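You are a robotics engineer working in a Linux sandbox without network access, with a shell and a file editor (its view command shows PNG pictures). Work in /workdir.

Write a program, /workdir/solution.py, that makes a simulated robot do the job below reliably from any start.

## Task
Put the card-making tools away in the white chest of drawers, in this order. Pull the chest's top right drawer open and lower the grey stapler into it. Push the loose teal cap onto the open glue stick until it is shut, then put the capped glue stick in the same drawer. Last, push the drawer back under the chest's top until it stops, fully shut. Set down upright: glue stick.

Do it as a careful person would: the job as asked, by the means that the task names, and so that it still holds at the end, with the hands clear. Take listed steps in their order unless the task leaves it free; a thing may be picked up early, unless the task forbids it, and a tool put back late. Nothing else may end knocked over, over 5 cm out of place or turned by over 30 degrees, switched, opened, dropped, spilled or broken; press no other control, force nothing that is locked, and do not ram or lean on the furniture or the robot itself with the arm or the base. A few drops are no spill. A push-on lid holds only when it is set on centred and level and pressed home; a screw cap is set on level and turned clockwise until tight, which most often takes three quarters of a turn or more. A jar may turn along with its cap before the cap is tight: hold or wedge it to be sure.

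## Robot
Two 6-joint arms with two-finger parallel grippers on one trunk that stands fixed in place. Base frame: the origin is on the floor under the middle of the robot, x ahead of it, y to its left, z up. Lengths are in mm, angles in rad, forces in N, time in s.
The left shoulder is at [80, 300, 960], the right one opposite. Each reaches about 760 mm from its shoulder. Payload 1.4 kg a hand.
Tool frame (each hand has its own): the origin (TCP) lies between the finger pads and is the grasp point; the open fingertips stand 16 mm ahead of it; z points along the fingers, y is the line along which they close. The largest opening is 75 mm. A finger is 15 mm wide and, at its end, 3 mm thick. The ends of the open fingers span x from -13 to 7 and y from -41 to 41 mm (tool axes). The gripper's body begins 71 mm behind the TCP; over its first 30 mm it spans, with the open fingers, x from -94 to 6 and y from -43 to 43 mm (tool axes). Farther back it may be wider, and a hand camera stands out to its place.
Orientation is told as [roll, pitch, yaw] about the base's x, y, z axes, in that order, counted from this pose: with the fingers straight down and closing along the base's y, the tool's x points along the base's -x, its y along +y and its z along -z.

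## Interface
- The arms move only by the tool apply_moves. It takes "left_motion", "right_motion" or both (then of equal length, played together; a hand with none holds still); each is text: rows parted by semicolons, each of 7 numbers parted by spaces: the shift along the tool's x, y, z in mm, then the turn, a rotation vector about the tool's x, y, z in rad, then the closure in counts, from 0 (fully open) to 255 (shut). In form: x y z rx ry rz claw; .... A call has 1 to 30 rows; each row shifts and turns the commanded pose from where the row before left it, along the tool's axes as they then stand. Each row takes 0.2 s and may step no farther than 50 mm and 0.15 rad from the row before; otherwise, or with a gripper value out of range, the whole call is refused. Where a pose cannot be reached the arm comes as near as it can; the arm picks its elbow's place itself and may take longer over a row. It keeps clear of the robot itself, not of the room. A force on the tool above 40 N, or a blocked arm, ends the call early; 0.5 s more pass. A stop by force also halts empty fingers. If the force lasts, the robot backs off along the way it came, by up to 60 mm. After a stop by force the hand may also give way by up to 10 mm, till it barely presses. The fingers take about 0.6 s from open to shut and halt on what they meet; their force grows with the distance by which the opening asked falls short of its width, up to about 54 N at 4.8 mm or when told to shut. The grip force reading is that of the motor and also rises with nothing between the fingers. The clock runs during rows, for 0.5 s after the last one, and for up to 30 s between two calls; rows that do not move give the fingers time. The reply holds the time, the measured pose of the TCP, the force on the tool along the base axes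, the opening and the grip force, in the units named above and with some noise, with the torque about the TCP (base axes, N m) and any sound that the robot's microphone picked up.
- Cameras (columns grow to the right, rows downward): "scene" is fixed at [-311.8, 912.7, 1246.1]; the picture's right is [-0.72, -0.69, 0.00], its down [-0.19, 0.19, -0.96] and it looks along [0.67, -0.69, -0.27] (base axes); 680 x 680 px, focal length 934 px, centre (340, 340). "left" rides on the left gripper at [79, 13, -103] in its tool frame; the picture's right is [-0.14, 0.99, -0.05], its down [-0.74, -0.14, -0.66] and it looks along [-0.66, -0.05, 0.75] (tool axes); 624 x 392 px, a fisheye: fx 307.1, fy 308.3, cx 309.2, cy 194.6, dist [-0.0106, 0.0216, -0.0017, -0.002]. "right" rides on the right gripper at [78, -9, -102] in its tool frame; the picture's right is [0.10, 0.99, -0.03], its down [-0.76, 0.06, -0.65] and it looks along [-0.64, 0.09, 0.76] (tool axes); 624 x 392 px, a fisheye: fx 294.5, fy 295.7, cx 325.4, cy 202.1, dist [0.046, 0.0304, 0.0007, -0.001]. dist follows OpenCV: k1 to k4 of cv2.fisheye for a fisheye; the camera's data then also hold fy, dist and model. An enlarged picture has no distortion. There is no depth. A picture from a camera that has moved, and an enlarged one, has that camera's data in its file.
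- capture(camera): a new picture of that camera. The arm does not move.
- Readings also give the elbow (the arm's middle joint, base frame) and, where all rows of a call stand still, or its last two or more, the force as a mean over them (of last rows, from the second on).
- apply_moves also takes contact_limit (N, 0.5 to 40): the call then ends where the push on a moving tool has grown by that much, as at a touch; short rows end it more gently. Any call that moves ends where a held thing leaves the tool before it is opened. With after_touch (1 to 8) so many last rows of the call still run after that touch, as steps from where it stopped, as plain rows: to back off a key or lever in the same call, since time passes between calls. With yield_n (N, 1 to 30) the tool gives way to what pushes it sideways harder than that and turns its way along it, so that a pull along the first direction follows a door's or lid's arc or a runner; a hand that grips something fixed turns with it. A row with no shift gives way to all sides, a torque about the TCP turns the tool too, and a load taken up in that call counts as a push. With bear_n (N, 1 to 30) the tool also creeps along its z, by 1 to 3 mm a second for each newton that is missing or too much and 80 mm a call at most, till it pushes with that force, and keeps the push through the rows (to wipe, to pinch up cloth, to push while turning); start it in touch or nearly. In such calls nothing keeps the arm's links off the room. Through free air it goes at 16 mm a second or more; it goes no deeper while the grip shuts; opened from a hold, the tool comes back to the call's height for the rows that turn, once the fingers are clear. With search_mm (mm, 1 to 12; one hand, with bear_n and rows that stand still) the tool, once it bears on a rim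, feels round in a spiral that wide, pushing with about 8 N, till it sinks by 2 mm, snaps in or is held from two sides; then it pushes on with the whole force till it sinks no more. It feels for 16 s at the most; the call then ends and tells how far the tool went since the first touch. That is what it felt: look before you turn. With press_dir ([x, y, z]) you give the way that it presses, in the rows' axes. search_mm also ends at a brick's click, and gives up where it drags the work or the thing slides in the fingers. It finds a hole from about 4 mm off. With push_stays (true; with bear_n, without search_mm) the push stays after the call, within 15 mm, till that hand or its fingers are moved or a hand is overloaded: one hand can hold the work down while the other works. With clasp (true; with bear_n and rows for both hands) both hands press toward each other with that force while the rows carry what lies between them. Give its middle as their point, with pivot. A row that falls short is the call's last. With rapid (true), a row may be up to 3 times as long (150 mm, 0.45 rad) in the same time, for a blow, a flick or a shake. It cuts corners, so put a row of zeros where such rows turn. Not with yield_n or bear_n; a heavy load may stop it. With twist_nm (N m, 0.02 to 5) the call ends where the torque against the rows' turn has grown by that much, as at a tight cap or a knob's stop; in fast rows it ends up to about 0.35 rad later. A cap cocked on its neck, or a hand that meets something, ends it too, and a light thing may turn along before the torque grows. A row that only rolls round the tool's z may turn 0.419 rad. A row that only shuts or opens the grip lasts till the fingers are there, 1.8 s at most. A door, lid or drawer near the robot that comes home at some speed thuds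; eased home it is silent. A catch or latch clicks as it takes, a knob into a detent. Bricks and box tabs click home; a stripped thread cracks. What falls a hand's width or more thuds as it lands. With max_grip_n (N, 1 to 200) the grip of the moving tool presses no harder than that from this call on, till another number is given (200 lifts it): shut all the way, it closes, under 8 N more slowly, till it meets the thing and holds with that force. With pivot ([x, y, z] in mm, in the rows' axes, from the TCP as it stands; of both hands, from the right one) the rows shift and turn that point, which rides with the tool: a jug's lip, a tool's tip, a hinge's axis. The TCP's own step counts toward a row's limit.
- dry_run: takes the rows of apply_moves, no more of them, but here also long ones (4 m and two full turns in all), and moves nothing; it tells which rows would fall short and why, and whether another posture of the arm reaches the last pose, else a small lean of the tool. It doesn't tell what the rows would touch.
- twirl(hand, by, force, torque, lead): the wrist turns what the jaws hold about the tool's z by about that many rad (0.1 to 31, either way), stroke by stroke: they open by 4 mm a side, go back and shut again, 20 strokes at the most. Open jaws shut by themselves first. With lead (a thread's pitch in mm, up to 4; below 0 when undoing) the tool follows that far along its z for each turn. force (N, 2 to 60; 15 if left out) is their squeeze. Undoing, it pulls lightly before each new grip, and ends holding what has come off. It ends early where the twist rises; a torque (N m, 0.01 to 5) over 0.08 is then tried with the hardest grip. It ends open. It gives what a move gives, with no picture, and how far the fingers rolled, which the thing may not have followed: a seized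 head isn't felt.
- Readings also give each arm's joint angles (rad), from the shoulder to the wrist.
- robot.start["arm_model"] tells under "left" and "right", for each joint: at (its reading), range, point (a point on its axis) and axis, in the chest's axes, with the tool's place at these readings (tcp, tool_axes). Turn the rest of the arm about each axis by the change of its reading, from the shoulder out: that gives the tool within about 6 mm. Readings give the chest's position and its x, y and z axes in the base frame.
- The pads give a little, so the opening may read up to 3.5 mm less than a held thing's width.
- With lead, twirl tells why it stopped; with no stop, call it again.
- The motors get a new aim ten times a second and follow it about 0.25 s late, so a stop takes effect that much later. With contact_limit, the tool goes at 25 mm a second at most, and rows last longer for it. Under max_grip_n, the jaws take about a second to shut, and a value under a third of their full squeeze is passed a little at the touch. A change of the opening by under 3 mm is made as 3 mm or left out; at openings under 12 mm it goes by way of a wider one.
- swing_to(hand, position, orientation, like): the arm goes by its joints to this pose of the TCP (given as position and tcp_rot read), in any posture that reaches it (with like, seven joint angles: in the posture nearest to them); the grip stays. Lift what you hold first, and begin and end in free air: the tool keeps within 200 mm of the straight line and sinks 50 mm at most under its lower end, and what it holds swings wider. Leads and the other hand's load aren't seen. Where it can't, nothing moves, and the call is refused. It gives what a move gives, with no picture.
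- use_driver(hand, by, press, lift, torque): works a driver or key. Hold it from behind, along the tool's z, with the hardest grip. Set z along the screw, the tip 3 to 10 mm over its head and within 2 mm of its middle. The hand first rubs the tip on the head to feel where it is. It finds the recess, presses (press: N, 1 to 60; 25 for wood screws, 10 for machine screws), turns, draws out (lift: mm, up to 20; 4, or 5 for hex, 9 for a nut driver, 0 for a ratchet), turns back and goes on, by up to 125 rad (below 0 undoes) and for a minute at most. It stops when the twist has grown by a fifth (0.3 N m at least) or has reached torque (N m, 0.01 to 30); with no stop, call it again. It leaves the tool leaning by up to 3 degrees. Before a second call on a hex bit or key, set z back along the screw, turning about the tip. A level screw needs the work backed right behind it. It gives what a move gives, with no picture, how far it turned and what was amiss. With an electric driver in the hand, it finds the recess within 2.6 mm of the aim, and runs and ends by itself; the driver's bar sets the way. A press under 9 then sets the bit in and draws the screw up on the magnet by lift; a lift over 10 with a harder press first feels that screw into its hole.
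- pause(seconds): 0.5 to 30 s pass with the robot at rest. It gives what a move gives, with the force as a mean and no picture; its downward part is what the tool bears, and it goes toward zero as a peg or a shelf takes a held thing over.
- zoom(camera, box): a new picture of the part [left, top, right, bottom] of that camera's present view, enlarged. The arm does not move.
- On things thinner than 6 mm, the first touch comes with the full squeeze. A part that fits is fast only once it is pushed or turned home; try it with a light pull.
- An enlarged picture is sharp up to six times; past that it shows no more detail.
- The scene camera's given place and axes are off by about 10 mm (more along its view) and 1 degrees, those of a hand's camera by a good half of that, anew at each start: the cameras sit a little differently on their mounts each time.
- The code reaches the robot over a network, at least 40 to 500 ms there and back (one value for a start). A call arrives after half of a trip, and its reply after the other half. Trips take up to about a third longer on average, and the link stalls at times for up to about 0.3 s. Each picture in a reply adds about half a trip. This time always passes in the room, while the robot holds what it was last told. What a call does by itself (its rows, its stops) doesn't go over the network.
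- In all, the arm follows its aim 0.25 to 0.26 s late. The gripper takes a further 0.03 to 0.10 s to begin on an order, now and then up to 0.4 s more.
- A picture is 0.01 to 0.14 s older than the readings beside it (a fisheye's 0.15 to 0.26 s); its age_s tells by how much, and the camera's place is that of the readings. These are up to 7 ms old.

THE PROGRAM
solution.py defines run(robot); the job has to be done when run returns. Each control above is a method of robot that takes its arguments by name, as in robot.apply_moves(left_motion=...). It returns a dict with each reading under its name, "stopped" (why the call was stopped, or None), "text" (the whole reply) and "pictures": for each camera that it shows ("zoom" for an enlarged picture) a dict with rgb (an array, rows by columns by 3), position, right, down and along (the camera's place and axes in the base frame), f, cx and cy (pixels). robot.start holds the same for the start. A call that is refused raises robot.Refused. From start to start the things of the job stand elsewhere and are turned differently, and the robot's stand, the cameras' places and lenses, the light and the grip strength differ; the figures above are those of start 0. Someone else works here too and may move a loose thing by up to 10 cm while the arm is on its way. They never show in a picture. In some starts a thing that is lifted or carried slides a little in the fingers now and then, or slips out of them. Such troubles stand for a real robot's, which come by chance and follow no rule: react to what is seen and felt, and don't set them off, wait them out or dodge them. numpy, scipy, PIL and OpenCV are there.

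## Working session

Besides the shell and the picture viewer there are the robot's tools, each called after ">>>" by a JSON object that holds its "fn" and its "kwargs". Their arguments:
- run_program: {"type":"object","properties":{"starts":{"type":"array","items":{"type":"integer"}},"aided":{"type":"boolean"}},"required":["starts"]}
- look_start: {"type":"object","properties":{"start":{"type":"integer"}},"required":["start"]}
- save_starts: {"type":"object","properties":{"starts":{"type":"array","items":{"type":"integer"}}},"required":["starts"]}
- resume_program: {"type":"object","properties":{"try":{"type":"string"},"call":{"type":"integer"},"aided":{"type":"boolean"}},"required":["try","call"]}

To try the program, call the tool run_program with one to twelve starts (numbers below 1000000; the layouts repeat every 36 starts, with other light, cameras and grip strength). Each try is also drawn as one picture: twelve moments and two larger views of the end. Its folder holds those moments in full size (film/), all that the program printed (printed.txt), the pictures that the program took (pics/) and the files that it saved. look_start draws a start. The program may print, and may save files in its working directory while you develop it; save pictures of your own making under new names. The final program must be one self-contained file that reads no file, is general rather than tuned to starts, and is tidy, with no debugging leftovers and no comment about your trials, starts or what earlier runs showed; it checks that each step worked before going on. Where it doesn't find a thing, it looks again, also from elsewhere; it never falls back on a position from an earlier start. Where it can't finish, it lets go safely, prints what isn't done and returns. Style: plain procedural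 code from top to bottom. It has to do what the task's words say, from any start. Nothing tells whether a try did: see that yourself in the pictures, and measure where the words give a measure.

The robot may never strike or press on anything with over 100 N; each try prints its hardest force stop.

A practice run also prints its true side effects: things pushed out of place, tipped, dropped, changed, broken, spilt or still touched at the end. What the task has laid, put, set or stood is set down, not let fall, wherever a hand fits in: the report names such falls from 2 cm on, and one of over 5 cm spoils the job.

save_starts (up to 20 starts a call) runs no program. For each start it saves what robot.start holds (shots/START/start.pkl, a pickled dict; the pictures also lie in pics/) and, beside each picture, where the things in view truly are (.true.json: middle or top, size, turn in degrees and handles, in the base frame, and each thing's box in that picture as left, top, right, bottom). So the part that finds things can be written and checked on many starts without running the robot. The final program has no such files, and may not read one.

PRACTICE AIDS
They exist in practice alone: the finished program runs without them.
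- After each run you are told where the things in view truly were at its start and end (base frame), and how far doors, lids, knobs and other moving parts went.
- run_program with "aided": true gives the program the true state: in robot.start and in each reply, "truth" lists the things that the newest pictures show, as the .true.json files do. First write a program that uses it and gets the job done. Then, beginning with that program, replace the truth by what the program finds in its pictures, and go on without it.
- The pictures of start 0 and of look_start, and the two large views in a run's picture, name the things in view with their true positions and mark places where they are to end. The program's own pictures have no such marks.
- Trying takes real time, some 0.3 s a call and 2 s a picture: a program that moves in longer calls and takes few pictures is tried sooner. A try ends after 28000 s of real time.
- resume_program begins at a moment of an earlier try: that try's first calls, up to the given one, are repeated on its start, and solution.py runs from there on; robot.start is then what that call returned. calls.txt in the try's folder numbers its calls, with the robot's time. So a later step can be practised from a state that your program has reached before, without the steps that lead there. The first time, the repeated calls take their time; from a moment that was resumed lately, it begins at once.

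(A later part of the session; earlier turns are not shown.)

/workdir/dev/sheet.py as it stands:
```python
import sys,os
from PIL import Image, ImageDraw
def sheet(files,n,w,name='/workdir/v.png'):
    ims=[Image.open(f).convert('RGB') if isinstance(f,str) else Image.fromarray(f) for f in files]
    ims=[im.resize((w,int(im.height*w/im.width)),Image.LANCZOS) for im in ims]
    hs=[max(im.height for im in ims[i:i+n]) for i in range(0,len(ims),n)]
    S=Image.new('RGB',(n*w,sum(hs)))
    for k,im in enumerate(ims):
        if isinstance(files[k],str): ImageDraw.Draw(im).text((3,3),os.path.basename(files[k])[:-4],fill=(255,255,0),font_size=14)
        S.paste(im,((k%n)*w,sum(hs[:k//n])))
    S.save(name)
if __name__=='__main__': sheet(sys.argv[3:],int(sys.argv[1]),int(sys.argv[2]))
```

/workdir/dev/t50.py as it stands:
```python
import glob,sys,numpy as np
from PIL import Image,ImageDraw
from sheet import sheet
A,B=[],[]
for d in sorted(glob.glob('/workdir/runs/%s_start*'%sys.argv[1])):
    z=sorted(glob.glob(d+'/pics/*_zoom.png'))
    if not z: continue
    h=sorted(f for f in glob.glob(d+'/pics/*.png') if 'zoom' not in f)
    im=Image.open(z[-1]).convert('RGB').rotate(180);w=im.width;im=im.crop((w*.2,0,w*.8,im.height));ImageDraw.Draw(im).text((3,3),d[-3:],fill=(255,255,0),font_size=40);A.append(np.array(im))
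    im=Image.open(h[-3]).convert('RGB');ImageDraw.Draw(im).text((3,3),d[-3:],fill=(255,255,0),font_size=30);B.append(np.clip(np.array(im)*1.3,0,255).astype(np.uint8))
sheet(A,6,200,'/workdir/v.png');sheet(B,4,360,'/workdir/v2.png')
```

View /workdir/v.png

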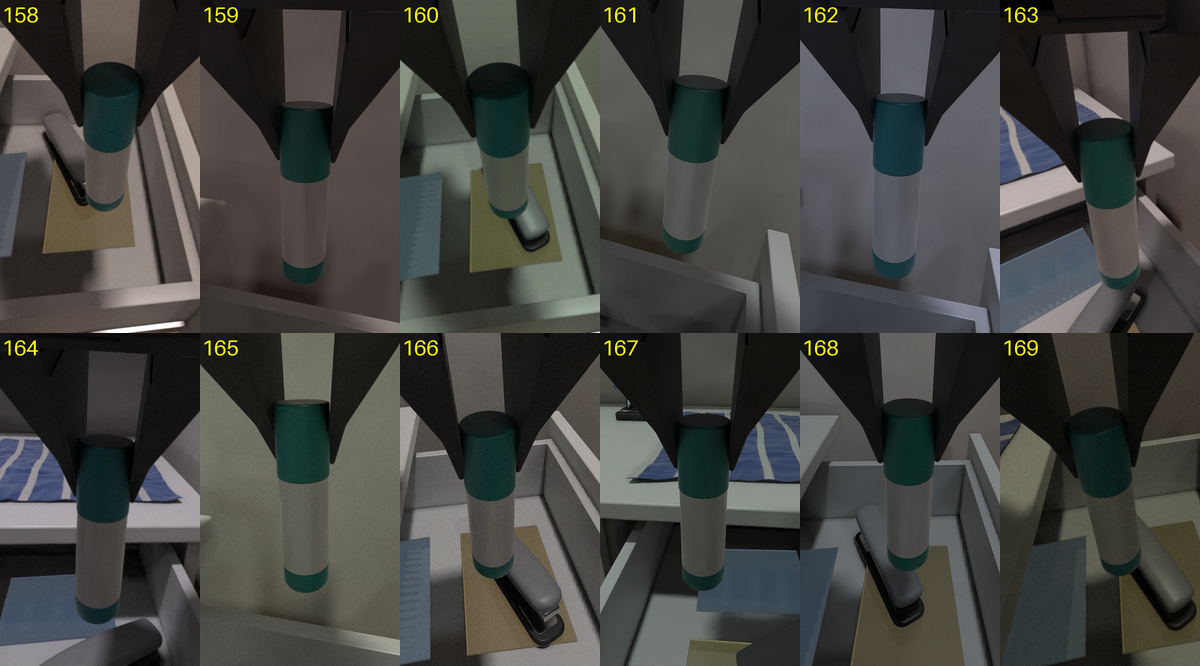

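View /workdir/v2.png

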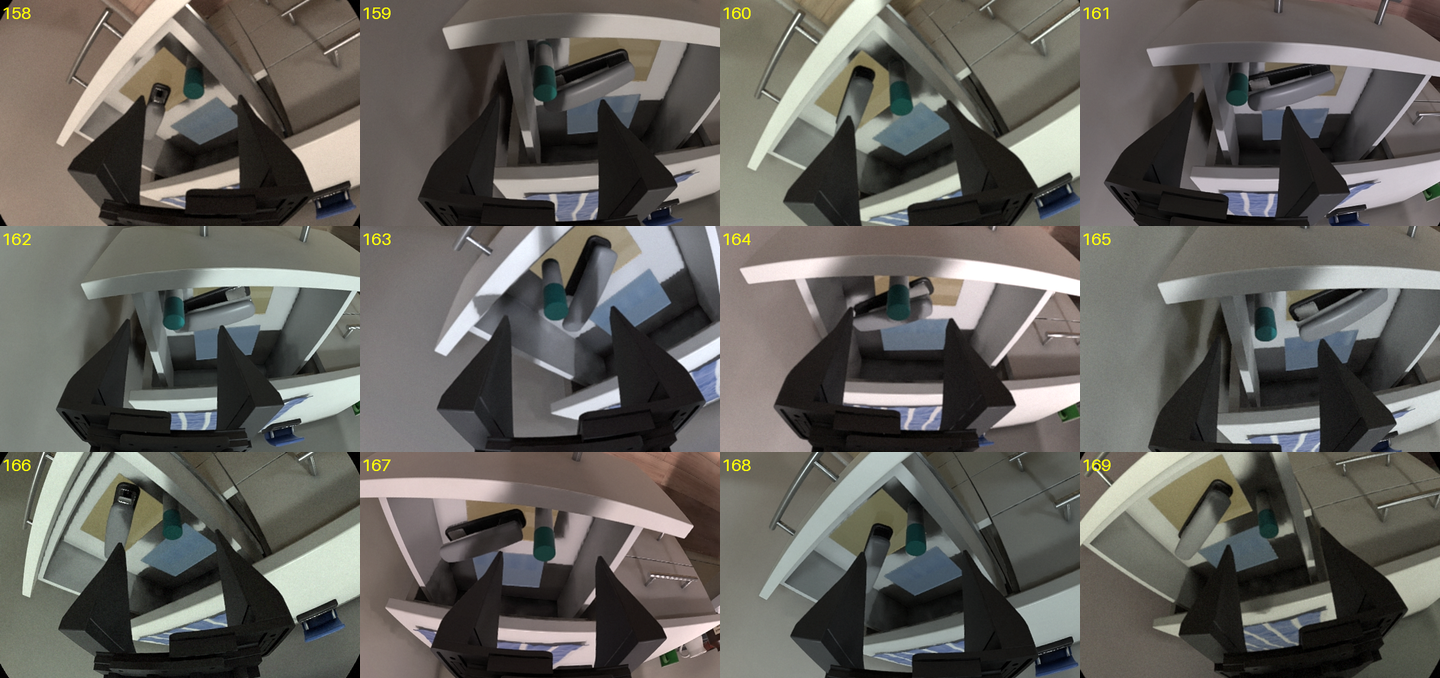

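>>> {"fn": "run_program", "kwargs": {"starts": [170,171,172,173,174,175,176,177,178,179,180,181]}}

```text
start 170: the program ran to its end; ended at 489 s after 253 calls; force stops 0; side effects: none; picture: runs/031_start170/film.png
truly, at the start (base frame, mm): top right craft chest drawer middle [300.0, -934.0, 726.0], slid to 0.0 (shut 0.0, open 333.0); stapler middle [282.0, -765.0, 864.0], turned 40.0 degrees; glue stick middle [571.0, -687.0, 896.0], turned 86.0 degrees; paper offcut middle [605.0, -287.0, 789.0], its own corners [[561.0, -244.0, 789.0], [628.0, -344.0, 789.0], [649.0, -330.0, 789.0], [582.0, -230.0, 789.0]], 100% lying open; tea bag pocket middle [670.0, -201.0, 789.0], its own corners [[621.0, -182.0, 789.0], [661.0, -252.0, 789.0], [718.0, -219.0, 789.0], [678.0, -149.0, 789.0]], 100% lying open; glue stick cap middle [570.0, -576.0, 867.0], turned -131.0 degrees; card blank middle [729.0, -295.0, 789.0], its own corners [[743.0, -222.0, 789.0], [656.0, -306.0, 789.0], [715.0, -367.0, 789.0], [802.0, -284.0, 789.0]], 100% lying open; tea bag pocket middle [747.0, -129.0, 789.0], its own corners [[746.0, -77.0, 789.0], [696.0, -140.0, 789.0], [748.0, -181.0, 789.0], [798.0, -118.0, 789.0]], 100% lying open; dye pump middle [764.0, -467.0, 943.0], slid to -0.0 (shut 0.0, open 13.0); walnut dye bottle middle [775.0, -474.0, 849.0], turned -124.0 degrees; tea bag pocket middle [804.0, -205.0, 789.0], its own corners [[821.0, -156.0, 789.0], [753.0, -199.0, 789.0], [788.0, -255.0, 789.0], [856.0, -212.0, 789.0]], 100% lying open
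truly, at the end (base frame, mm): top right craft chest drawer middle [300.0, -934.0, 726.0], slid to -0.0 (shut 0.0, open 333.0); glue stick middle [180.0, -963.0, 740.0], turned 5.0 degrees; paper offcut middle [605.0, -287.0, 789.0], its own corners [[561.0, -244.0, 789.0], [628.0, -344.0, 789.0], [649.0, -330.0, 789.0], [582.0, -230.0, 789.0]], 100% lying open
truly, parts that move: top right craft chest drawer slides from 0 (shut) to 333 (open) mm: 0 at the start, 0 to 222.1 on the way, -0 at the end; dye pump slides from 0 (shut) to 13 (open) mm: -0 at the start, -0 to -0 on the way, -0 at the end; stapler arm turns from 0 (shut) to 9 (open) degrees: -0 at the start, -0 to -0 on the way, -0 at the end; second right craft chest drawer slides from 0 (shut) to 333 (open) mm: 0 at the start, 0 to 0 on the way, 0 at the end; top left craft chest drawer slides from 0 (shut) to 333 (open) mm: 0 at the start, 0 to 0 on the way, 0 at the end; third right craft chest drawer slides from 0 (shut) to 333 (open) mm: 0 at the start, 0 to 0 on the way, 0 at the end; brick folder flap turns from 0 (shut) to 178 (open) degrees: -0 at the start, -0 to -0 on the way, -0 at the end; wave folder flap turns from 0 (shut) to 178 (open) degrees: -0 at the start, -0 to -0 on the way, -0 at the end

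start 171: the program ran to its end; ended at 443 s after 262 calls; force stops 0; side effects: none; picture: runs/031_start171/film.png
truly, at the start (base frame, mm): top right craft chest drawer middle [747.0, 429.0, 722.0], slid to 0.0 (shut 0.0, open 333.0); stapler middle [476.0, 545.0, 861.0], turned -38.0 degrees; glue stick middle [429.0, 750.0, 888.0], turned 35.0 degrees; paper offcut middle [77.0, 678.0, 785.0], its own corners [[38.0, 631.0, 785.0], [132.0, 706.0, 785.0], [116.0, 726.0, 785.0], [23.0, 650.0, 785.0]], 100% lying open; glue stick cap middle [358.0, 674.0, 862.0], turned -82.0 degrees; dye pump middle [220.0, 833.0, 939.0], slid to -0.0 (shut 0.0, open 13.0); walnut dye bottle middle [232.0, 839.0, 846.0], turned -66.0 degrees; card blank middle [74.0, 802.0, 785.0], its own corners [[1.0, 810.0, 785.0], [91.0, 731.0, 785.0], [147.0, 794.0, 785.0], [57.0, 874.0, 785.0]], 100% lying open; tea bag pocket middle [-15.0, 735.0, 785.0], its own corners [[-29.0, 685.0, 785.0], [37.0, 731.0, 785.0], [-1.0, 785.0, 785.0], [-66.0, 739.0, 785.0]], 100% lying open; stapler arm middle [478.0, 544.0, 886.0], turned to -0.0 degrees (shut 0.0, open 9.0); tea bag pocket middle [-21.0, 870.0, 785.0], its own corners [[-71.0, 882.0, 785.0], [-24.0, 818.0, 785.0], [29.0, 857.0, 785.0], [-19.0, 921.0, 785.0]], 100% lying open; top left craft chest drawer middle [495.0, 683.0, 722.0], slid to 0.0 (shut 0.0, open 333.0); tea jug middle [299.0, 955.0, 835.0], turned 87.0 degrees; wooden tray middle [128.0, 961.0, 797.0], turned -48.0 degrees; teaspoon middle [197.0, 1029.0, 792.0], turned -43.0 degrees
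truly, at the end (base frame, mm): top right craft chest drawer middle [747.0, 429.0, 722.0], slid to -0.0 (shut 0.0, open 333.0); stapler middle [770.0, 400.0, 708.0], turned -18.0 degrees; glue stick middle [669.0, 418.0, 735.0], turned 1.0 degrees
truly, parts that move: top right craft chest drawer slides from 0 (shut) to 333 (open) mm: 0 at the start, 0 to 236.4 on the way, -0 at the end; dye pump slides from 0 (shut) to 13 (open) mm: -0 at the start, -0 to -0 on the way, -0 at the end; stapler arm turns from 0 (shut) to 9 (open) degrees: -0 at the start, -0 to -0 on the way, -0 at the end; top left craft chest drawer slides from 0 (shut) to 333 (open) mm: 0 at the start, 0 to 0 on the way, 0 at the end; second right craft chest drawer slides from 0 (shut) to 333 (open) mm: 0 at the start, 0 to 0 on the way, 0 at the end; third right craft chest drawer slides from 0 (shut) to 333 (open) mm: 0 at the start, 0 to 0 on the way, 0 at the end; hole punch lever turns from 0 (shut) to 16 (open) degrees: -0 at the start, -0 to -0 on the way, -0 at the end; second left craft chest drawer slides from 0 (shut) to 333 (open) mm: 0 at the start, 0 to 0 on the way, 0 at the end

start 172: the program ran to its end; ended at 513 s after 308 calls; force stops 0; side effects: none; picture: runs/031_start172/film.png
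truly, at the start (base frame, mm): top right craft chest drawer middle [389.0, -893.0, 723.0], slid to 0.0 (shut 0.0, open 333.0); stapler middle [506.0, -665.0, 861.0], turned 42.0 degrees; glue stick middle [576.0, -688.0, 893.0], turned 164.0 degrees; stapler arm middle [507.0, -664.0, 886.0], turned to -0.0 degrees (shut 0.0, open 9.0); dish cloth middle [418.0, -924.0, 846.0], its own corners [[408.0, -702.0, 846.0], [204.0, -927.0, 847.0], [426.0, -1135.0, 846.0], [629.0, -911.0, 848.0]], 100% lying open
truly, at the end (base frame, mm): top right craft chest drawer middle [389.0, -893.0, 723.0], slid to 0.0 (shut 0.0, open 333.0); glue stick middle [464.0, -830.0, 736.0], turned -159.0 degrees
truly, parts that move: top right craft chest drawer slides from 0 (shut) to 333 (open) mm: 0 at the start, 0 to 229.5 on the way, 0 at the end; stapler arm turns from 0 (shut) to 9 (open) degrees: -0 at the start, -0 to -0 on the way, -0 at the end; second right craft chest drawer slides from 0 (shut) to 333 (open) mm: 0 at the start, 0 to 0 on the way, 0 at the end; top left craft chest drawer slides from 0 (shut) to 333 (open) mm: 0 at the start, 0 to 0 on the way, 0 at the end; third right craft chest drawer slides from 0 (shut) to 333 (open) mm: 0 at the start, 0 to 0 on the way, 0 at the end; brick folder flap turns from 0 (shut) to 178 (open) degrees: -0 at the start, -0 to -0 on the way, -0 at the end; wave folder flap turns from 0 (shut) to 178 (open) degrees: -0 at the start, -0 to -0 on the way, -0 at the end; hole punch lever turns from 0 (shut) to 16 (open) degrees: -0 at the start, -0 to -0 on the way, -0 at the end

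start 173: the program ran to its end; ended at 452 s after 255 calls; force stops 0; side effects: none; picture: runs/031_start173/film.png
truly, at the start (base frame, mm): top right craft chest drawer middle [496.0, 763.0, 720.0], slid to 0.0 (shut 0.0, open 333.0); stapler middle [229.0, 783.0, 859.0], turned -80.0 degrees; glue stick middle [103.0, 813.0, 891.0], turned 125.0 degrees; stapler arm middle [230.0, 781.0, 884.0], turned to -0.0 degrees (shut 0.0, open 9.0); glue stick cap middle [55.0, 724.0, 861.0], turned -27.0 degrees; top left craft chest drawer middle [141.0, 806.0, 720.0], slid to 0.0 (shut 0.0, open 333.0); hole punch lever middle [304.0, 958.0, 897.0], turned to -0.0 degrees (shut 0.0, open 16.0); dish cloth middle [503.0, 806.0, 843.0], its own corners [[334.0, 662.0, 844.0], [636.0, 639.0, 844.0], [665.0, 941.0, 843.0], [364.0, 964.0, 845.0]], 100% lying open; hole punch middle [305.0, 968.0, 861.0], turned -7.0 degrees; second left craft chest drawer middle [141.0, 806.0, 547.0], slid to 0.0 (shut 0.0, open 333.0); paper offcut middle [-184.0, 544.0, 783.0], its own corners [[-185.0, 482.0, 783.0], [-159.0, 599.0, 783.0], [-183.0, 605.0, 783.0], [-210.0, 488.0, 783.0]], 100% lying open
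truly, at the end (base frame, mm): top right craft chest drawer middle [496.0, 763.0, 720.0], slid to -0.0 (shut 0.0, open 333.0); stapler middle [532.0, 751.0, 705.0], turned -159.0 degrees; glue stick middle [402.0, 778.0, 735.0], turned 33.0 degrees
truly, parts that move: top right craft chest drawer slides from 0 (shut) to 333 (open) mm: 0 at the start, 0 to 230.5 on the way, -0 at the end; stapler arm turns from 0 (shut) to 9 (open) degrees: -0 at the start, -0 to -0 on the way, -0 at the end; top left craft chest drawer slides from 0 (shut) to 333 (open) mm: 0 at the start, 0 to 0 on the way, 0 at the end; hole punch lever turns from 0 (shut) to 16 (open) degrees: -0 at the start, -0 to -0 on the way, -0 at the end; second left craft chest drawer slides from 0 (shut) to 333 (open) mm: 0 at the start, 0 to 0 on the way, 0 at the end; dye pump slides from 0 (shut) to 13 (open) mm: -0 at the start, -0 to -0 on the way, -0 at the end; second right craft chest drawer slides from 0 (shut) to 333 (open) mm: 0 at the start, 0 to 0 on the way, 0 at the end; third right craft chest drawer slides from 0 (shut) to 333 (open) mm: 0 at the start, 0 to 0 on the way, 0 at the end

start 174: the program ran to its end; ended at 499 s after 248 calls; force stops 0; side effects: none; picture: runs/031_start174/film.png
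truly, at the start (base frame, mm): top right craft chest drawer middle [698.0, 291.0, 716.0], slid to 0.0 (shut 0.0, open 333.0); stapler middle [433.0, 494.0, 854.0], turned -35.0 degrees; glue stick middle [521.0, 534.0, 885.0], turned -151.0 degrees; stapler arm middle [434.0, 493.0, 879.0], turned to -0.0 degrees (shut 0.0, open 9.0); glue stick cap middle [323.0, 570.0, 856.0], turned -38.0 degrees; top left craft chest drawer middle [462.0, 559.0, 716.0], slid to 0.0 (shut 0.0, open 333.0)
truly, at the end (base frame, mm): top right craft chest drawer middle [698.0, 291.0, 716.0], slid to -0.0 (shut 0.0, open 333.0); glue stick middle [687.0, 220.0, 732.0], turned 138.0 degrees
truly, parts that move: top right craft chest drawer slides from 0 (shut) to 333 (open) mm: 0 at the start, 0 to 234.4 on the way, -0 at the end; stapler arm turns from 0 (shut) to 9 (open) degrees: -0 at the start, -0 to -0 on the way, -0 at the end; top left craft chest drawer slides from 0 (shut) to 333 (open) mm: 0 at the start, 0 to 0 on the way, 0 at the end; dye pump slides from 0 (shut) to 13 (open) mm: -0 at the start, -0 to -0 on the way, -0 at the end; hole punch lever turns from 0 (shut) to 16 (open) degrees: -0 at the start, -0 to -0 on the way, -0 at the end; second right craft chest drawer slides from 0 (shut) to 333 (open) mm: 0 at the start, 0 to 0 on the way, 0 at the end; third right craft chest drawer slides from 0 (shut) to 333 (open) mm: 0 at the start, 0 to 0 on the way, 0 at the end; second left craft chest drawer slides from 0 (shut) to 333 (open) mm: 0 at the start, 0 to 0 on the way, 0 at the end

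start 175: the program ran to its end; ended at 546 s after 275 calls; force stops 0; side effects: none; picture: runs/031_start175/film.png
truly, at the start (base frame, mm): top right craft chest drawer middle [458.0, 839.0, 720.0], slid to 0.0 (shut 0.0, open 333.0); stapler middle [156.0, 792.0, 858.0], turned 7.0 degrees; glue stick middle [52.0, 829.0, 887.0], turned -1.0 degrees; stapler arm middle [158.0, 792.0, 884.0], turned to -0.0 degrees (shut 0.0, open 9.0); glue stick cap middle [6.0, 798.0, 860.0], turned -15.0 degrees; top left craft chest drawer middle [103.0, 881.0, 720.0], slid to 0.0 (shut 0.0, open 333.0); dish cloth middle [465.0, 882.0, 843.0], its own corners [[297.0, 737.0, 844.0], [599.0, 715.0, 844.0], [627.0, 1018.0, 843.0], [325.0, 1040.0, 845.0]], 100% lying open; hole punch lever middle [266.0, 1033.0, 899.0], turned to -0.0 degrees (shut 0.0, open 16.0); paper offcut middle [-221.0, 617.0, 783.0], its own corners [[-222.0, 556.0, 783.0], [-196.0, 673.0, 783.0], [-220.0, 679.0, 783.0], [-247.0, 562.0, 783.0]], 100% lying open; second left craft chest drawer middle [103.0, 881.0, 547.0], slid to 0.0 (shut 0.0, open 333.0); hole punch middle [267.0, 1043.0, 861.0], turned -7.0 degrees; dye pump middle [-195.0, 834.0, 937.0], slid to -0.0 (shut 0.0, open 13.0); walnut dye bottle middle [-200.0, 846.0, 843.0], turned 20.0 degrees
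truly, at the end (base frame, mm): top right craft chest drawer middle [458.0, 839.0, 720.0], slid to -0.0 (shut 0.0, open 333.0); stapler middle [455.0, 790.0, 705.0], turned 13.0 degrees; glue stick middle [413.0, 846.0, 734.0], turned -66.0 degrees
truly, parts that move: top right craft chest drawer slides from 0 (shut) to 333 (open) mm: 0 at the start, 0 to 235.8 on the way, -0 at the end; stapler arm turns from 0 (shut) to 9 (open) degrees: -0 at the start, -0 to -0 on the way, -0 at the end; top left craft chest drawer slides from 0 (shut) to 333 (open) mm: 0 at the start, 0 to 0 on the way, 0 at the end; hole punch lever turns from 0 (shut) to 16 (open) degrees: -0 at the start, -0 to -0 on the way, -0 at the end; second left craft chest drawer slides from 0 (shut) to 333 (open) mm: 0 at the start, 0 to 0 on the way, 0 at the end; dye pump slides from 0 (shut) to 13 (open) mm: -0 at the start, -0 to -0 on the way, -0 at the end; second right craft chest drawer slides from 0 (shut) to 333 (open) mm: 0 at the start, 0 to 0 on the way, 0 at the end; third right craft chest drawer slides from 0 (shut) to 333 (open) mm: 0 at the start, 0 to 0 on the way, 0 at the end

start 176: the program ran to its end; ended at 443 s after 251 calls; force stops 0; side effects: none; picture: runs/031_start176/film.png
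truly, at the start (base frame, mm): top right craft chest drawer middle [722.0, 278.0, 716.0], slid to 0.0 (shut 0.0, open 333.0); stapler middle [534.0, 397.0, 855.0], turned -158.0 degrees; glue stick middle [521.0, 578.0, 882.0], turned 21.0 degrees; stapler arm middle [532.0, 396.0, 880.0], turned to -0.0 degrees (shut 0.0, open 9.0); dish cloth middle [756.0, 303.0, 839.0], its own corners [[535.0, 318.0, 840.0], [735.0, 91.0, 840.0], [967.0, 287.0, 839.0], [767.0, 514.0, 841.0]], 100% lying open; glue stick cap middle [351.0, 560.0, 856.0], turned -89.0 degrees; top left craft chest drawer middle [498.0, 557.0, 716.0], slid to 0.0 (shut 0.0, open 333.0); hole punch lever middle [720.0, 551.0, 896.0], turned to -0.0 degrees (shut 0.0, open 16.0); hole punch middle [728.0, 557.0, 857.0], turned -51.0 degrees; second right craft chest drawer middle [722.0, 278.0, 543.0], slid to 0.0 (shut 0.0, open 333.0); second left craft chest drawer middle [498.0, 557.0, 543.0], slid to 0.0 (shut 0.0, open 333.0)
truly, at the end (base frame, mm): top right craft chest drawer middle [722.0, 278.0, 716.0], slid to -0.0 (shut 0.0, open 333.0); stapler middle [701.0, 269.0, 701.0], turned 160.0 degrees; glue stick middle [658.0, 367.0, 726.0], turned -59.0 degrees
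truly, parts that move: top right craft chest drawer slides from 0 (shut) to 333 (open) mm: 0 at the start, 0 to 234.5 on the way, -0 at the end; stapler arm turns from 0 (shut) to 9 (open) degrees: -0 at the start, -0 to -0 on the way, -0 at the end; top left craft chest drawer slides from 0 (shut) to 333 (open) mm: 0 at the start, 0 to 0 on the way, 0 at the end; hole punch lever turns from 0 (shut) to 16 (open) degrees: -0 at the start, -0 to -0 on the way, -0 at the end; second right craft chest drawer slides from 0 (shut) to 333 (open) mm: 0 at the start, 0 to 0 on the way, 0 at the end; second left craft chest drawer slides from 0 (shut) to 333 (open) mm: 0 at the start, 0 to 0 on the way, 0 at the end; dye pump slides from 0 (shut) to 13 (open) mm: -0 at the start, -0 to -0 on the way, -0 at the end; third right craft chest drawer slides from 0 (shut) to 333 (open) mm: 0 at the start, 0 to 0 on the way, 0 at the end

start 177: the program ran to its end; ended at 440 s after 241 calls; force stops 0; side effects: none; picture: runs/031_start177/film.png
truly, at the start (base frame, mm): top right craft chest drawer middle [700.0, 242.0, 716.0], slid to 0.0 (shut 0.0, open 333.0); stapler middle [457.0, 384.0, 854.0], turned -145.0 degrees; glue stick middle [450.0, 516.0, 880.0], turned 140.0 degrees; stapler arm middle [456.0, 383.0, 879.0], turned to -0.0 degrees (shut 0.0, open 9.0); glue stick cap middle [313.0, 506.0, 854.0], turned -92.0 degrees; top left craft chest drawer middle [453.0, 502.0, 716.0], slid to 0.0 (shut 0.0, open 333.0); dye pump middle [175.0, 666.0, 932.0], slid to -0.0 (shut 0.0, open 13.0); walnut dye bottle middle [187.0, 671.0, 839.0], turned -65.0 degrees; second left craft chest drawer middle [453.0, 502.0, 542.0], slid to 0.0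 (shut 0.0, open 333.0); hole punch lever middle [676.0, 515.0, 895.0], turned to -0.0 degrees (shut 0.0, open 16.0); dish cloth middle [732.0, 271.0, 839.0], its own corners [[510.0, 267.0, 839.0], [729.0, 57.0, 840.0], [943.0, 272.0, 839.0], [726.0, 482.0, 841.0]], 100% lying open; hole punch middle [683.0, 522.0, 857.0], turned -46.0 degrees
truly, at the end (base frame, mm): top right craft chest drawer middle [700.0, 242.0, 716.0], slid to -0.0 (shut 0.0, open 333.0); stapler middle [693.0, 180.0, 701.0], turned 144.0 degrees; glue stick middle [658.0, 268.0, 727.0], turned 74.0 degrees; top left craft chest drawer middle [453.0, 502.0, 716.0], slid to 0.0 (shut 0.0, open 333.0); dye pump middle [175.0, 666.0, 932.0], slid to -0.0 (shut 0.0, open 13.0); glue stick cap middle [658.0, 268.0, 759.0], turned -178.0 degrees; hole punch lever middle [676.0, 515.0, 895.0], turned to -0.0 degrees (shut 0.0, open 16.0)
truly, parts that move: top right craft chest drawer slides from 0 (shut) to 333 (open) mm: 0 at the start, 0 to 210.1 on the way, -0 at the end; stapler arm turns from 0 (shut) to 9 (open) degrees: -0 at the start, -0 to -0 on the way, -0 at the end; top left craft chest drawer slides from 0 (shut) to 333 (open) mm: 0 at the start, 0 to 0 on the way, 0 at the end; dye pump slides from 0 (shut) to 13 (open) mm: -0 at the start, -0 to -0 on the way, -0 at the end; second left craft chest drawer slides from 0 (shut) to 333 (open) mm: 0 at the start, 0 to 0 on the way, 0 at the end; hole punch lever turns from 0 (shut) to 16 (open) degrees: -0 at the start, -0 to -0 on the way, -0 at the end; second right craft chest drawer slides from 0 (shut) to 333 (open) mm: 0 at the start, 0 to 0 on the way, 0 at the end; third right craft chest drawer slides from 0 (shut)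 to 333 (open) mm: 0 at the start, 0 to 0 on the way, 0 at the end

start 178: the program ran to its end; ended at 398 s after 242 calls; force stops 0; side effects: none; picture: runs/031_start178/film.png
truly, at the start (base frame, mm): top right craft chest drawer middle [724.0, 329.0, 712.0], slid to 0.0 (shut 0.0, open 333.0); stapler middle [573.0, 472.0, 850.0], turned -156.0 degrees; glue stick middle [500.0, 540.0, 877.0], turned -172.0 degrees; stapler arm middle [571.0, 471.0, 875.0], turned to -0.0 degrees (shut 0.0, open 9.0); glue stick cap middle [341.0, 551.0, 851.0], turned -50.0 degrees; top left craft chest drawer middle [465.0, 576.0, 712.0], slid to 0.0 (shut 0.0, open 333.0); dish cloth middle [755.0, 359.0, 835.0], its own corners [[533.0, 345.0, 835.0], [761.0, 145.0, 836.0], [965.0, 371.0, 835.0], [738.0, 569.0, 837.0]], 100% lying open; hole punch lever middle [686.0, 600.0, 891.0], turned to -0.0 degrees (shut 0.0, open 16.0); hole punch middle [693.0, 607.0, 853.0], turned -44.0 degrees; second left craft chest drawer middle [465.0, 576.0, 538.0], slid to 0.0 (shut 0.0, open 333.0); paper offcut middle [47.0, 560.0, 774.0], its own corners [[9.0, 512.0, 774.0], [101.0, 590.0, 774.0], [85.0, 609.0, 774.0], [-7.0, 531.0, 774.0]], 100% lying open
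truly, at the end (base frame, mm): top right craft chest drawer middle [724.0, 329.0, 712.0], slid to -0.0 (shut 0.0, open 333.0); stapler middle [747.0, 302.0, 697.0], turned 162.0 degrees; glue stick middle [618.0, 358.0, 721.0], turned 104.0 degrees; glue stick cap middle [618.0, 358.0, 754.0], turned -131.0 degrees
truly, parts that move: top right craft chest drawer slides from 0 (shut) to 333 (open) mm: 0 at the start, 0 to 231.8 on the way, -0 at the end; stapler arm turns from 0 (shut) to 9 (open) degrees: -0 at the start, -0 to -0 on the way, -0 at the end; top left craft chest drawer slides from 0 (shut) to 333 (open) mm: 0 at the start, 0 to 0 on the way, 0 at the end; hole punch lever turns from 0 (shut) to 16 (open) degrees: -0 at the start, -0 to -0 on the way, -0 at the end; second left craft chest drawer slides from 0 (shut) to 333 (open) mm: 0 at the start, 0 to 0 on the way, 0 at the end; dye pump slides from 0 (shut) to 13 (open) mm: -0 at the start, -0 to -0 on the way, -0 at the end; second right craft chest drawer slides from 0 (shut) to 333 (open) mm: 0 at the start, 0 to 0 on the way, 0 at the end; third right craft chest drawer slides from 0 (shut) to 333 (open) mm: 0 at the start, 0 to 0 on the way, 0 at the end

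start 179: the program ran to its end; ended at 423 s after 248 calls; force stops 0; side effects: none; picture: runs/031_start179/film.png
truly, at the start (base frame, mm): top right craft chest drawer middle [691.0, 291.0, 711.0], slid to 0.0 (shut 0.0, open 333.0); stapler middle [500.0, 447.0, 849.0], turned 115.0 degrees; glue stick middle [483.0, 577.0, 879.0], turned -127.0 degrees; stapler arm middle [500.0, 448.0, 874.0], turned to -0.0 degrees (shut 0.0, open 9.0); glue stick cap middle [323.0, 556.0, 851.0], turned -103.0 degrees; top left craft chest drawer middle [450.0, 555.0, 711.0], slid to 0.0 (shut 0.0, open 333.0)
truly, at the end (base frame, mm): top right craft chest drawer middle [691.0, 291.0, 711.0], slid to -0.0 (shut 0.0, open 333.0); stapler middle [665.0, 271.0, 696.0], turned -33.0 degrees; glue stick middle [663.0, 321.0, 725.0], turned 170.0 degrees; top left craft chest drawer middle [450.0, 555.0, 711.0], slid to 0.0 (shut 0.0, open 333.0); glue stick cap middle [663.0, 321.0, 761.0], turned 170.0 degrees
truly, parts that move: top right craft chest drawer slides from 0 (shut) to 333 (open) mm: 0 at the start, 0 to 234.6 on the way, -0 at the end; stapler arm turns from 0 (shut) to 9 (open) degrees: -0 at the start, -0 to 0.1 on the way, -0 at the end; top left craft chest drawer slides from 0 (shut) to 333 (open) mm: 0 at the start, 0 to 0 on the way, 0 at the end; dye pump slides from 0 (shut) to 13 (open) mm: -0 at the start, -0 to -0 on the way, -0 at the end; hole punch lever turns from 0 (shut) to 16 (open) degrees: -0 at the start, -0 to -0 on the way, -0 at the end; second right craft chest drawer slides from 0 (shut) to 333 (open) mm: 0 at the start, 0 to 0 on the way, 0 at the end; third right craft chest drawer slides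 from 0 (shut) to 333 (open) mm: 0 at the start, 0 to 0 on the way, 0 at the end; brick folder flap turns from 0 (shut) to 178 (open) degrees: -0 at the start, -0 to -0 on the way, -0 at the end

start 180: the program ran to its end; ended at 381 s after 219 calls; force stops 0; side effects: none; picture: runs/031_start180/film.png
truly, at the start (base frame, mm): top right craft chest drawer middle [626.0, 310.0, 717.0], slid to 0.0 (shut 0.0, open 333.0); stapler middle [387.0, 442.0, 855.0], turned 55.0 degrees; glue stick middle [351.0, 506.0, 886.0], turned -15.0 degrees; dish cloth middle [657.0, 340.0, 840.0], its own corners [[436.0, 326.0, 841.0], [663.0, 126.0, 841.0], [868.0, 351.0, 840.0], [641.0, 550.0, 842.0]], 100% lying open; stapler arm middle [388.0, 443.0, 881.0], turned to -0.0 degrees (shut 0.0, open 9.0); hole punch lever middle [590.0, 581.0, 895.0], turned to -0.0 degrees (shut 0.0, open 16.0); hole punch middle [597.0, 588.0, 858.0], turned -44.0 degrees; top left craft chest drawer middle [368.0, 558.0, 717.0], slid to 0.0 (shut 0.0, open 333.0); second right craft chest drawer middle [626.0, 310.0, 544.0], slid to 0.0 (shut 0.0, open 333.0); glue stick cap middle [239.0, 537.0, 858.0], turned -54.0 degrees; second left craft chest drawer middle [368.0, 558.0, 544.0], slid to 0.0 (shut 0.0, open 333.0)
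truly, at the end (base frame, mm): top right craft chest drawer middle [626.0, 310.0, 717.0], slid to -0.0 (shut 0.0, open 333.0); glue stick middle [682.0, 200.0, 730.0], turned -87.0 degrees; dish cloth middle [657.0, 340.0, 840.0], its own corners [[436.0, 326.0, 841.0], [663.0, 126.0, 841.0], [868.0, 351.0, 840.0], [641.0, 550.0, 842.0]], 100% lying open; hole punch lever middle [590.0, 581.0, 895.0], turned to -0.0 degrees (shut 0.0, open 16.0); top left craft chest drawer middle [368.0, 558.0, 717.0], slid to 0.0 (shut 0.0, open 333.0)
truly, parts that move: top right craft chest drawer slides from 0 (shut) to 333 (open) mm: 0 at the start, 0 to 215.4 on the way, -0 at the end; stapler arm turns from 0 (shut) to 9 (open) degrees: -0 at the start, -0 to -0 on the way, -0 at the end; hole punch lever turns from 0 (shut) to 16 (open) degrees: -0 at the start, -0 to -0 on the way, -0 at the end; top left craft chest drawer slides from 0 (shut) to 333 (open) mm: 0 at the start, 0 to 0 on the way, 0 at the end; second right craft chest drawer slides from 0 (shut) to 333 (open) mm: 0 at the start, 0 to 0 on the way, 0 at the end; second left craft chest drawer slides from 0 (shut) to 333 (open) mm: 0 at the start, 0 to 0 on the way, 0 at the end; dye pump slides from 0 (shut) to 13 (open) mm: -0 at the start, -0 to -0 on the way, -0 at the end; third right craft chest drawer slides from 0 (shut) to 333 (open) mm: 0 at the start, 0 to 0 on the way, 0 at the end

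start 181: the program ran to its end; ended at 402 s after 243 calls; force stops 0; side effects: none; picture: runs/031_start181/film.png
truly, at the start (base frame, mm): top right craft chest drawer middle [657.0, 298.0, 710.0], slid to 0.0 (shut 0.0, open 333.0); stapler middle [445.0, 478.0, 848.0], turned -115.0 degrees; glue stick middle [333.0, 534.0, 880.0], turned -63.0 degrees; stapler arm middle [444.0, 477.0, 873.0], turned to -0.0 degrees (shut 0.0, open 9.0); glue stick cap middle [267.0, 521.0, 851.0], turned -17.0 degrees; top left craft chest drawer middle [390.0, 536.0, 710.0], slid to 0.0 (shut 0.0, open 333.0); dish cloth middle [687.0, 329.0, 833.0], its own corners [[466.0, 307.0, 833.0], [702.0, 116.0, 834.0], [898.0, 348.0, 833.0], [663.0, 539.0, 835.0]], 100% lying open; hole punch lever middle [581.0, 573.0, 886.0], turned to -0.0 degrees (shut 0.0, open 16.0); hole punch middle [580.0, 583.0, 850.0], turned 6.0 degrees; second left craft chest drawer middle [390.0, 536.0, 536.0], slid to 0.0 (shut 0.0, open 333.0); second right craft chest drawer middle [657.0, 298.0, 536.0], slid to 0.0 (shut 0.0, open 333.0)
truly, at the end (base frame, mm): top right craft chest drawer middle [657.0, 298.0, 710.0], slid to 0.0 (shut 0.0, open 333.0); stapler middle [678.0, 264.0, 695.0], turned 162.0 degrees; glue stick middle [547.0, 314.0, 724.0], turned -154.0 degrees; glue stick cap middle [547.0, 314.0, 762.0], turned -123.0 degrees; hole punch lever middle [581.0, 573.0, 886.0], turned to -0.0 degrees (shut 0.0, open 16.0); top left craft chest drawer middle [390.0, 536.0, 710.0], slid to 0.0 (shut 0.0, open 333.0); dish cloth middle [687.0, 329.0, 833.0], its own corners [[466.0, 307.0, 833.0], [702.0, 116.0, 834.0], [898.0, 348.0, 833.0], [663.0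, 539.0, 835.0]], 100% lying open; hole punch middle [580.0, 583.0, 850.0], turned 6.0 degrees
truly, parts that move: top right craft chest drawer slides from 0 (shut) to 333 (open) mm: 0 at the start, 0 to 219.8 on the way, 0 at the end; stapler arm turns from 0 (shut) to 9 (open) degrees: -0 at the start, -0 to -0 on the way, -0 at the end; top left craft chest drawer slides from 0 (shut) to 333 (open) mm: 0 at the start, 0 to 0 on the way, 0 at the end; hole punch lever turns from 0 (shut) to 16 (open) degrees: -0 at the start, -0 to -0 on the way, -0 at the end; second left craft chest drawer slides from 0 (shut) to 333 (open) mm: 0 at the start, 0 to 0 on the way, 0 at the end; second right craft chest drawer slides from 0 (shut) to 333 (open) mm: 0 at the start, 0 to 0 on the way, 0 at the end; dye pump slides from 0 (shut) to 13 (open) mm: -0 at the start, -0 to -0 on the way, -0 at the end; third right craft chest drawer slides from 0 (shut) to 333 (open) mm: 0 at the start, 0 to 0 on the way, 0 at the end
```

```bash
cd /workdir && cmp solution.py dev/solution_030.py && echo same && wc solution.py && cd dev && python t50.py 031 && ls -la /workdir/v.png /workdir/v2.png
```

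```text
same
 1655 10199 78728 solution.py
-rw-r--r-- 1 agent agent 1017931 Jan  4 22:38 /workdir/v.png
-rw-r--r-- 1 agent agent 1483491 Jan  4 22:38 /workdir/v2.png
```

```bash
cd /workdir && grep -n -i -E "open\(|imwrite|\.save|pickle|truth|DEV|start [0-9]|trial|print\(" solution.py | head -30
```

```text
1651:            print(f"Not done: {', '.join(list(steps)[done:])} ({trouble}).")
```

View /workdir/v.png

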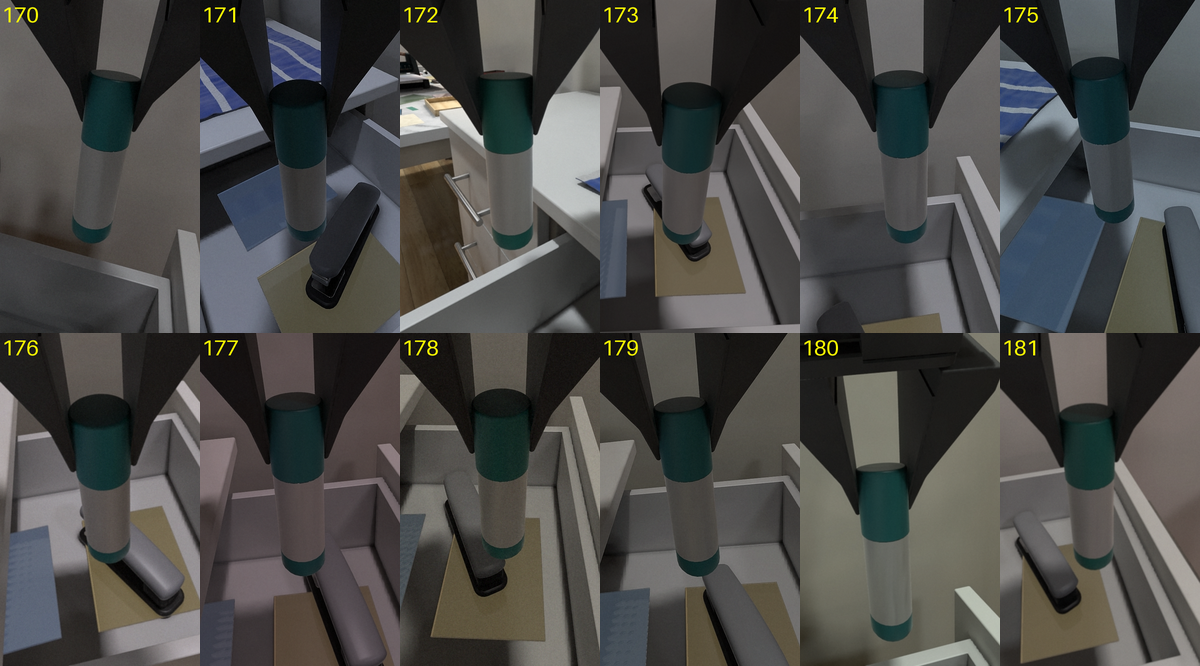

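View /workdir/v2.png

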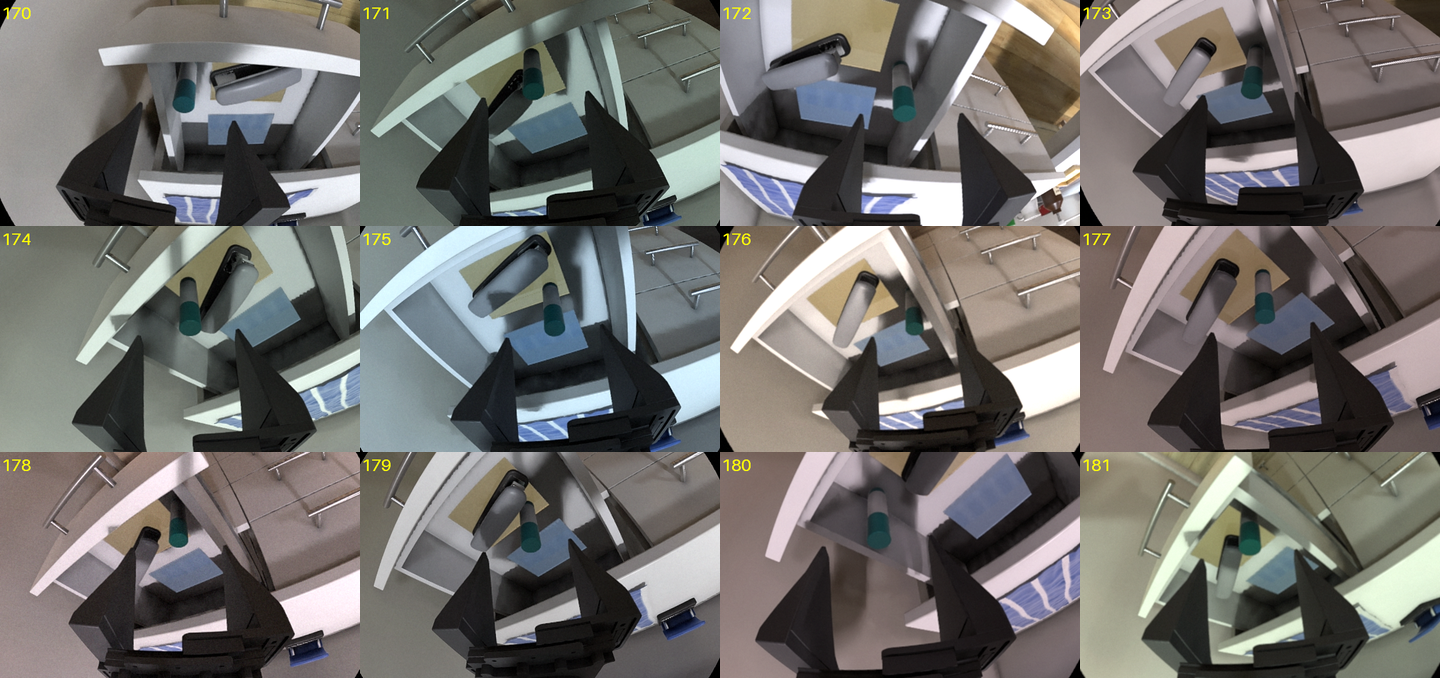

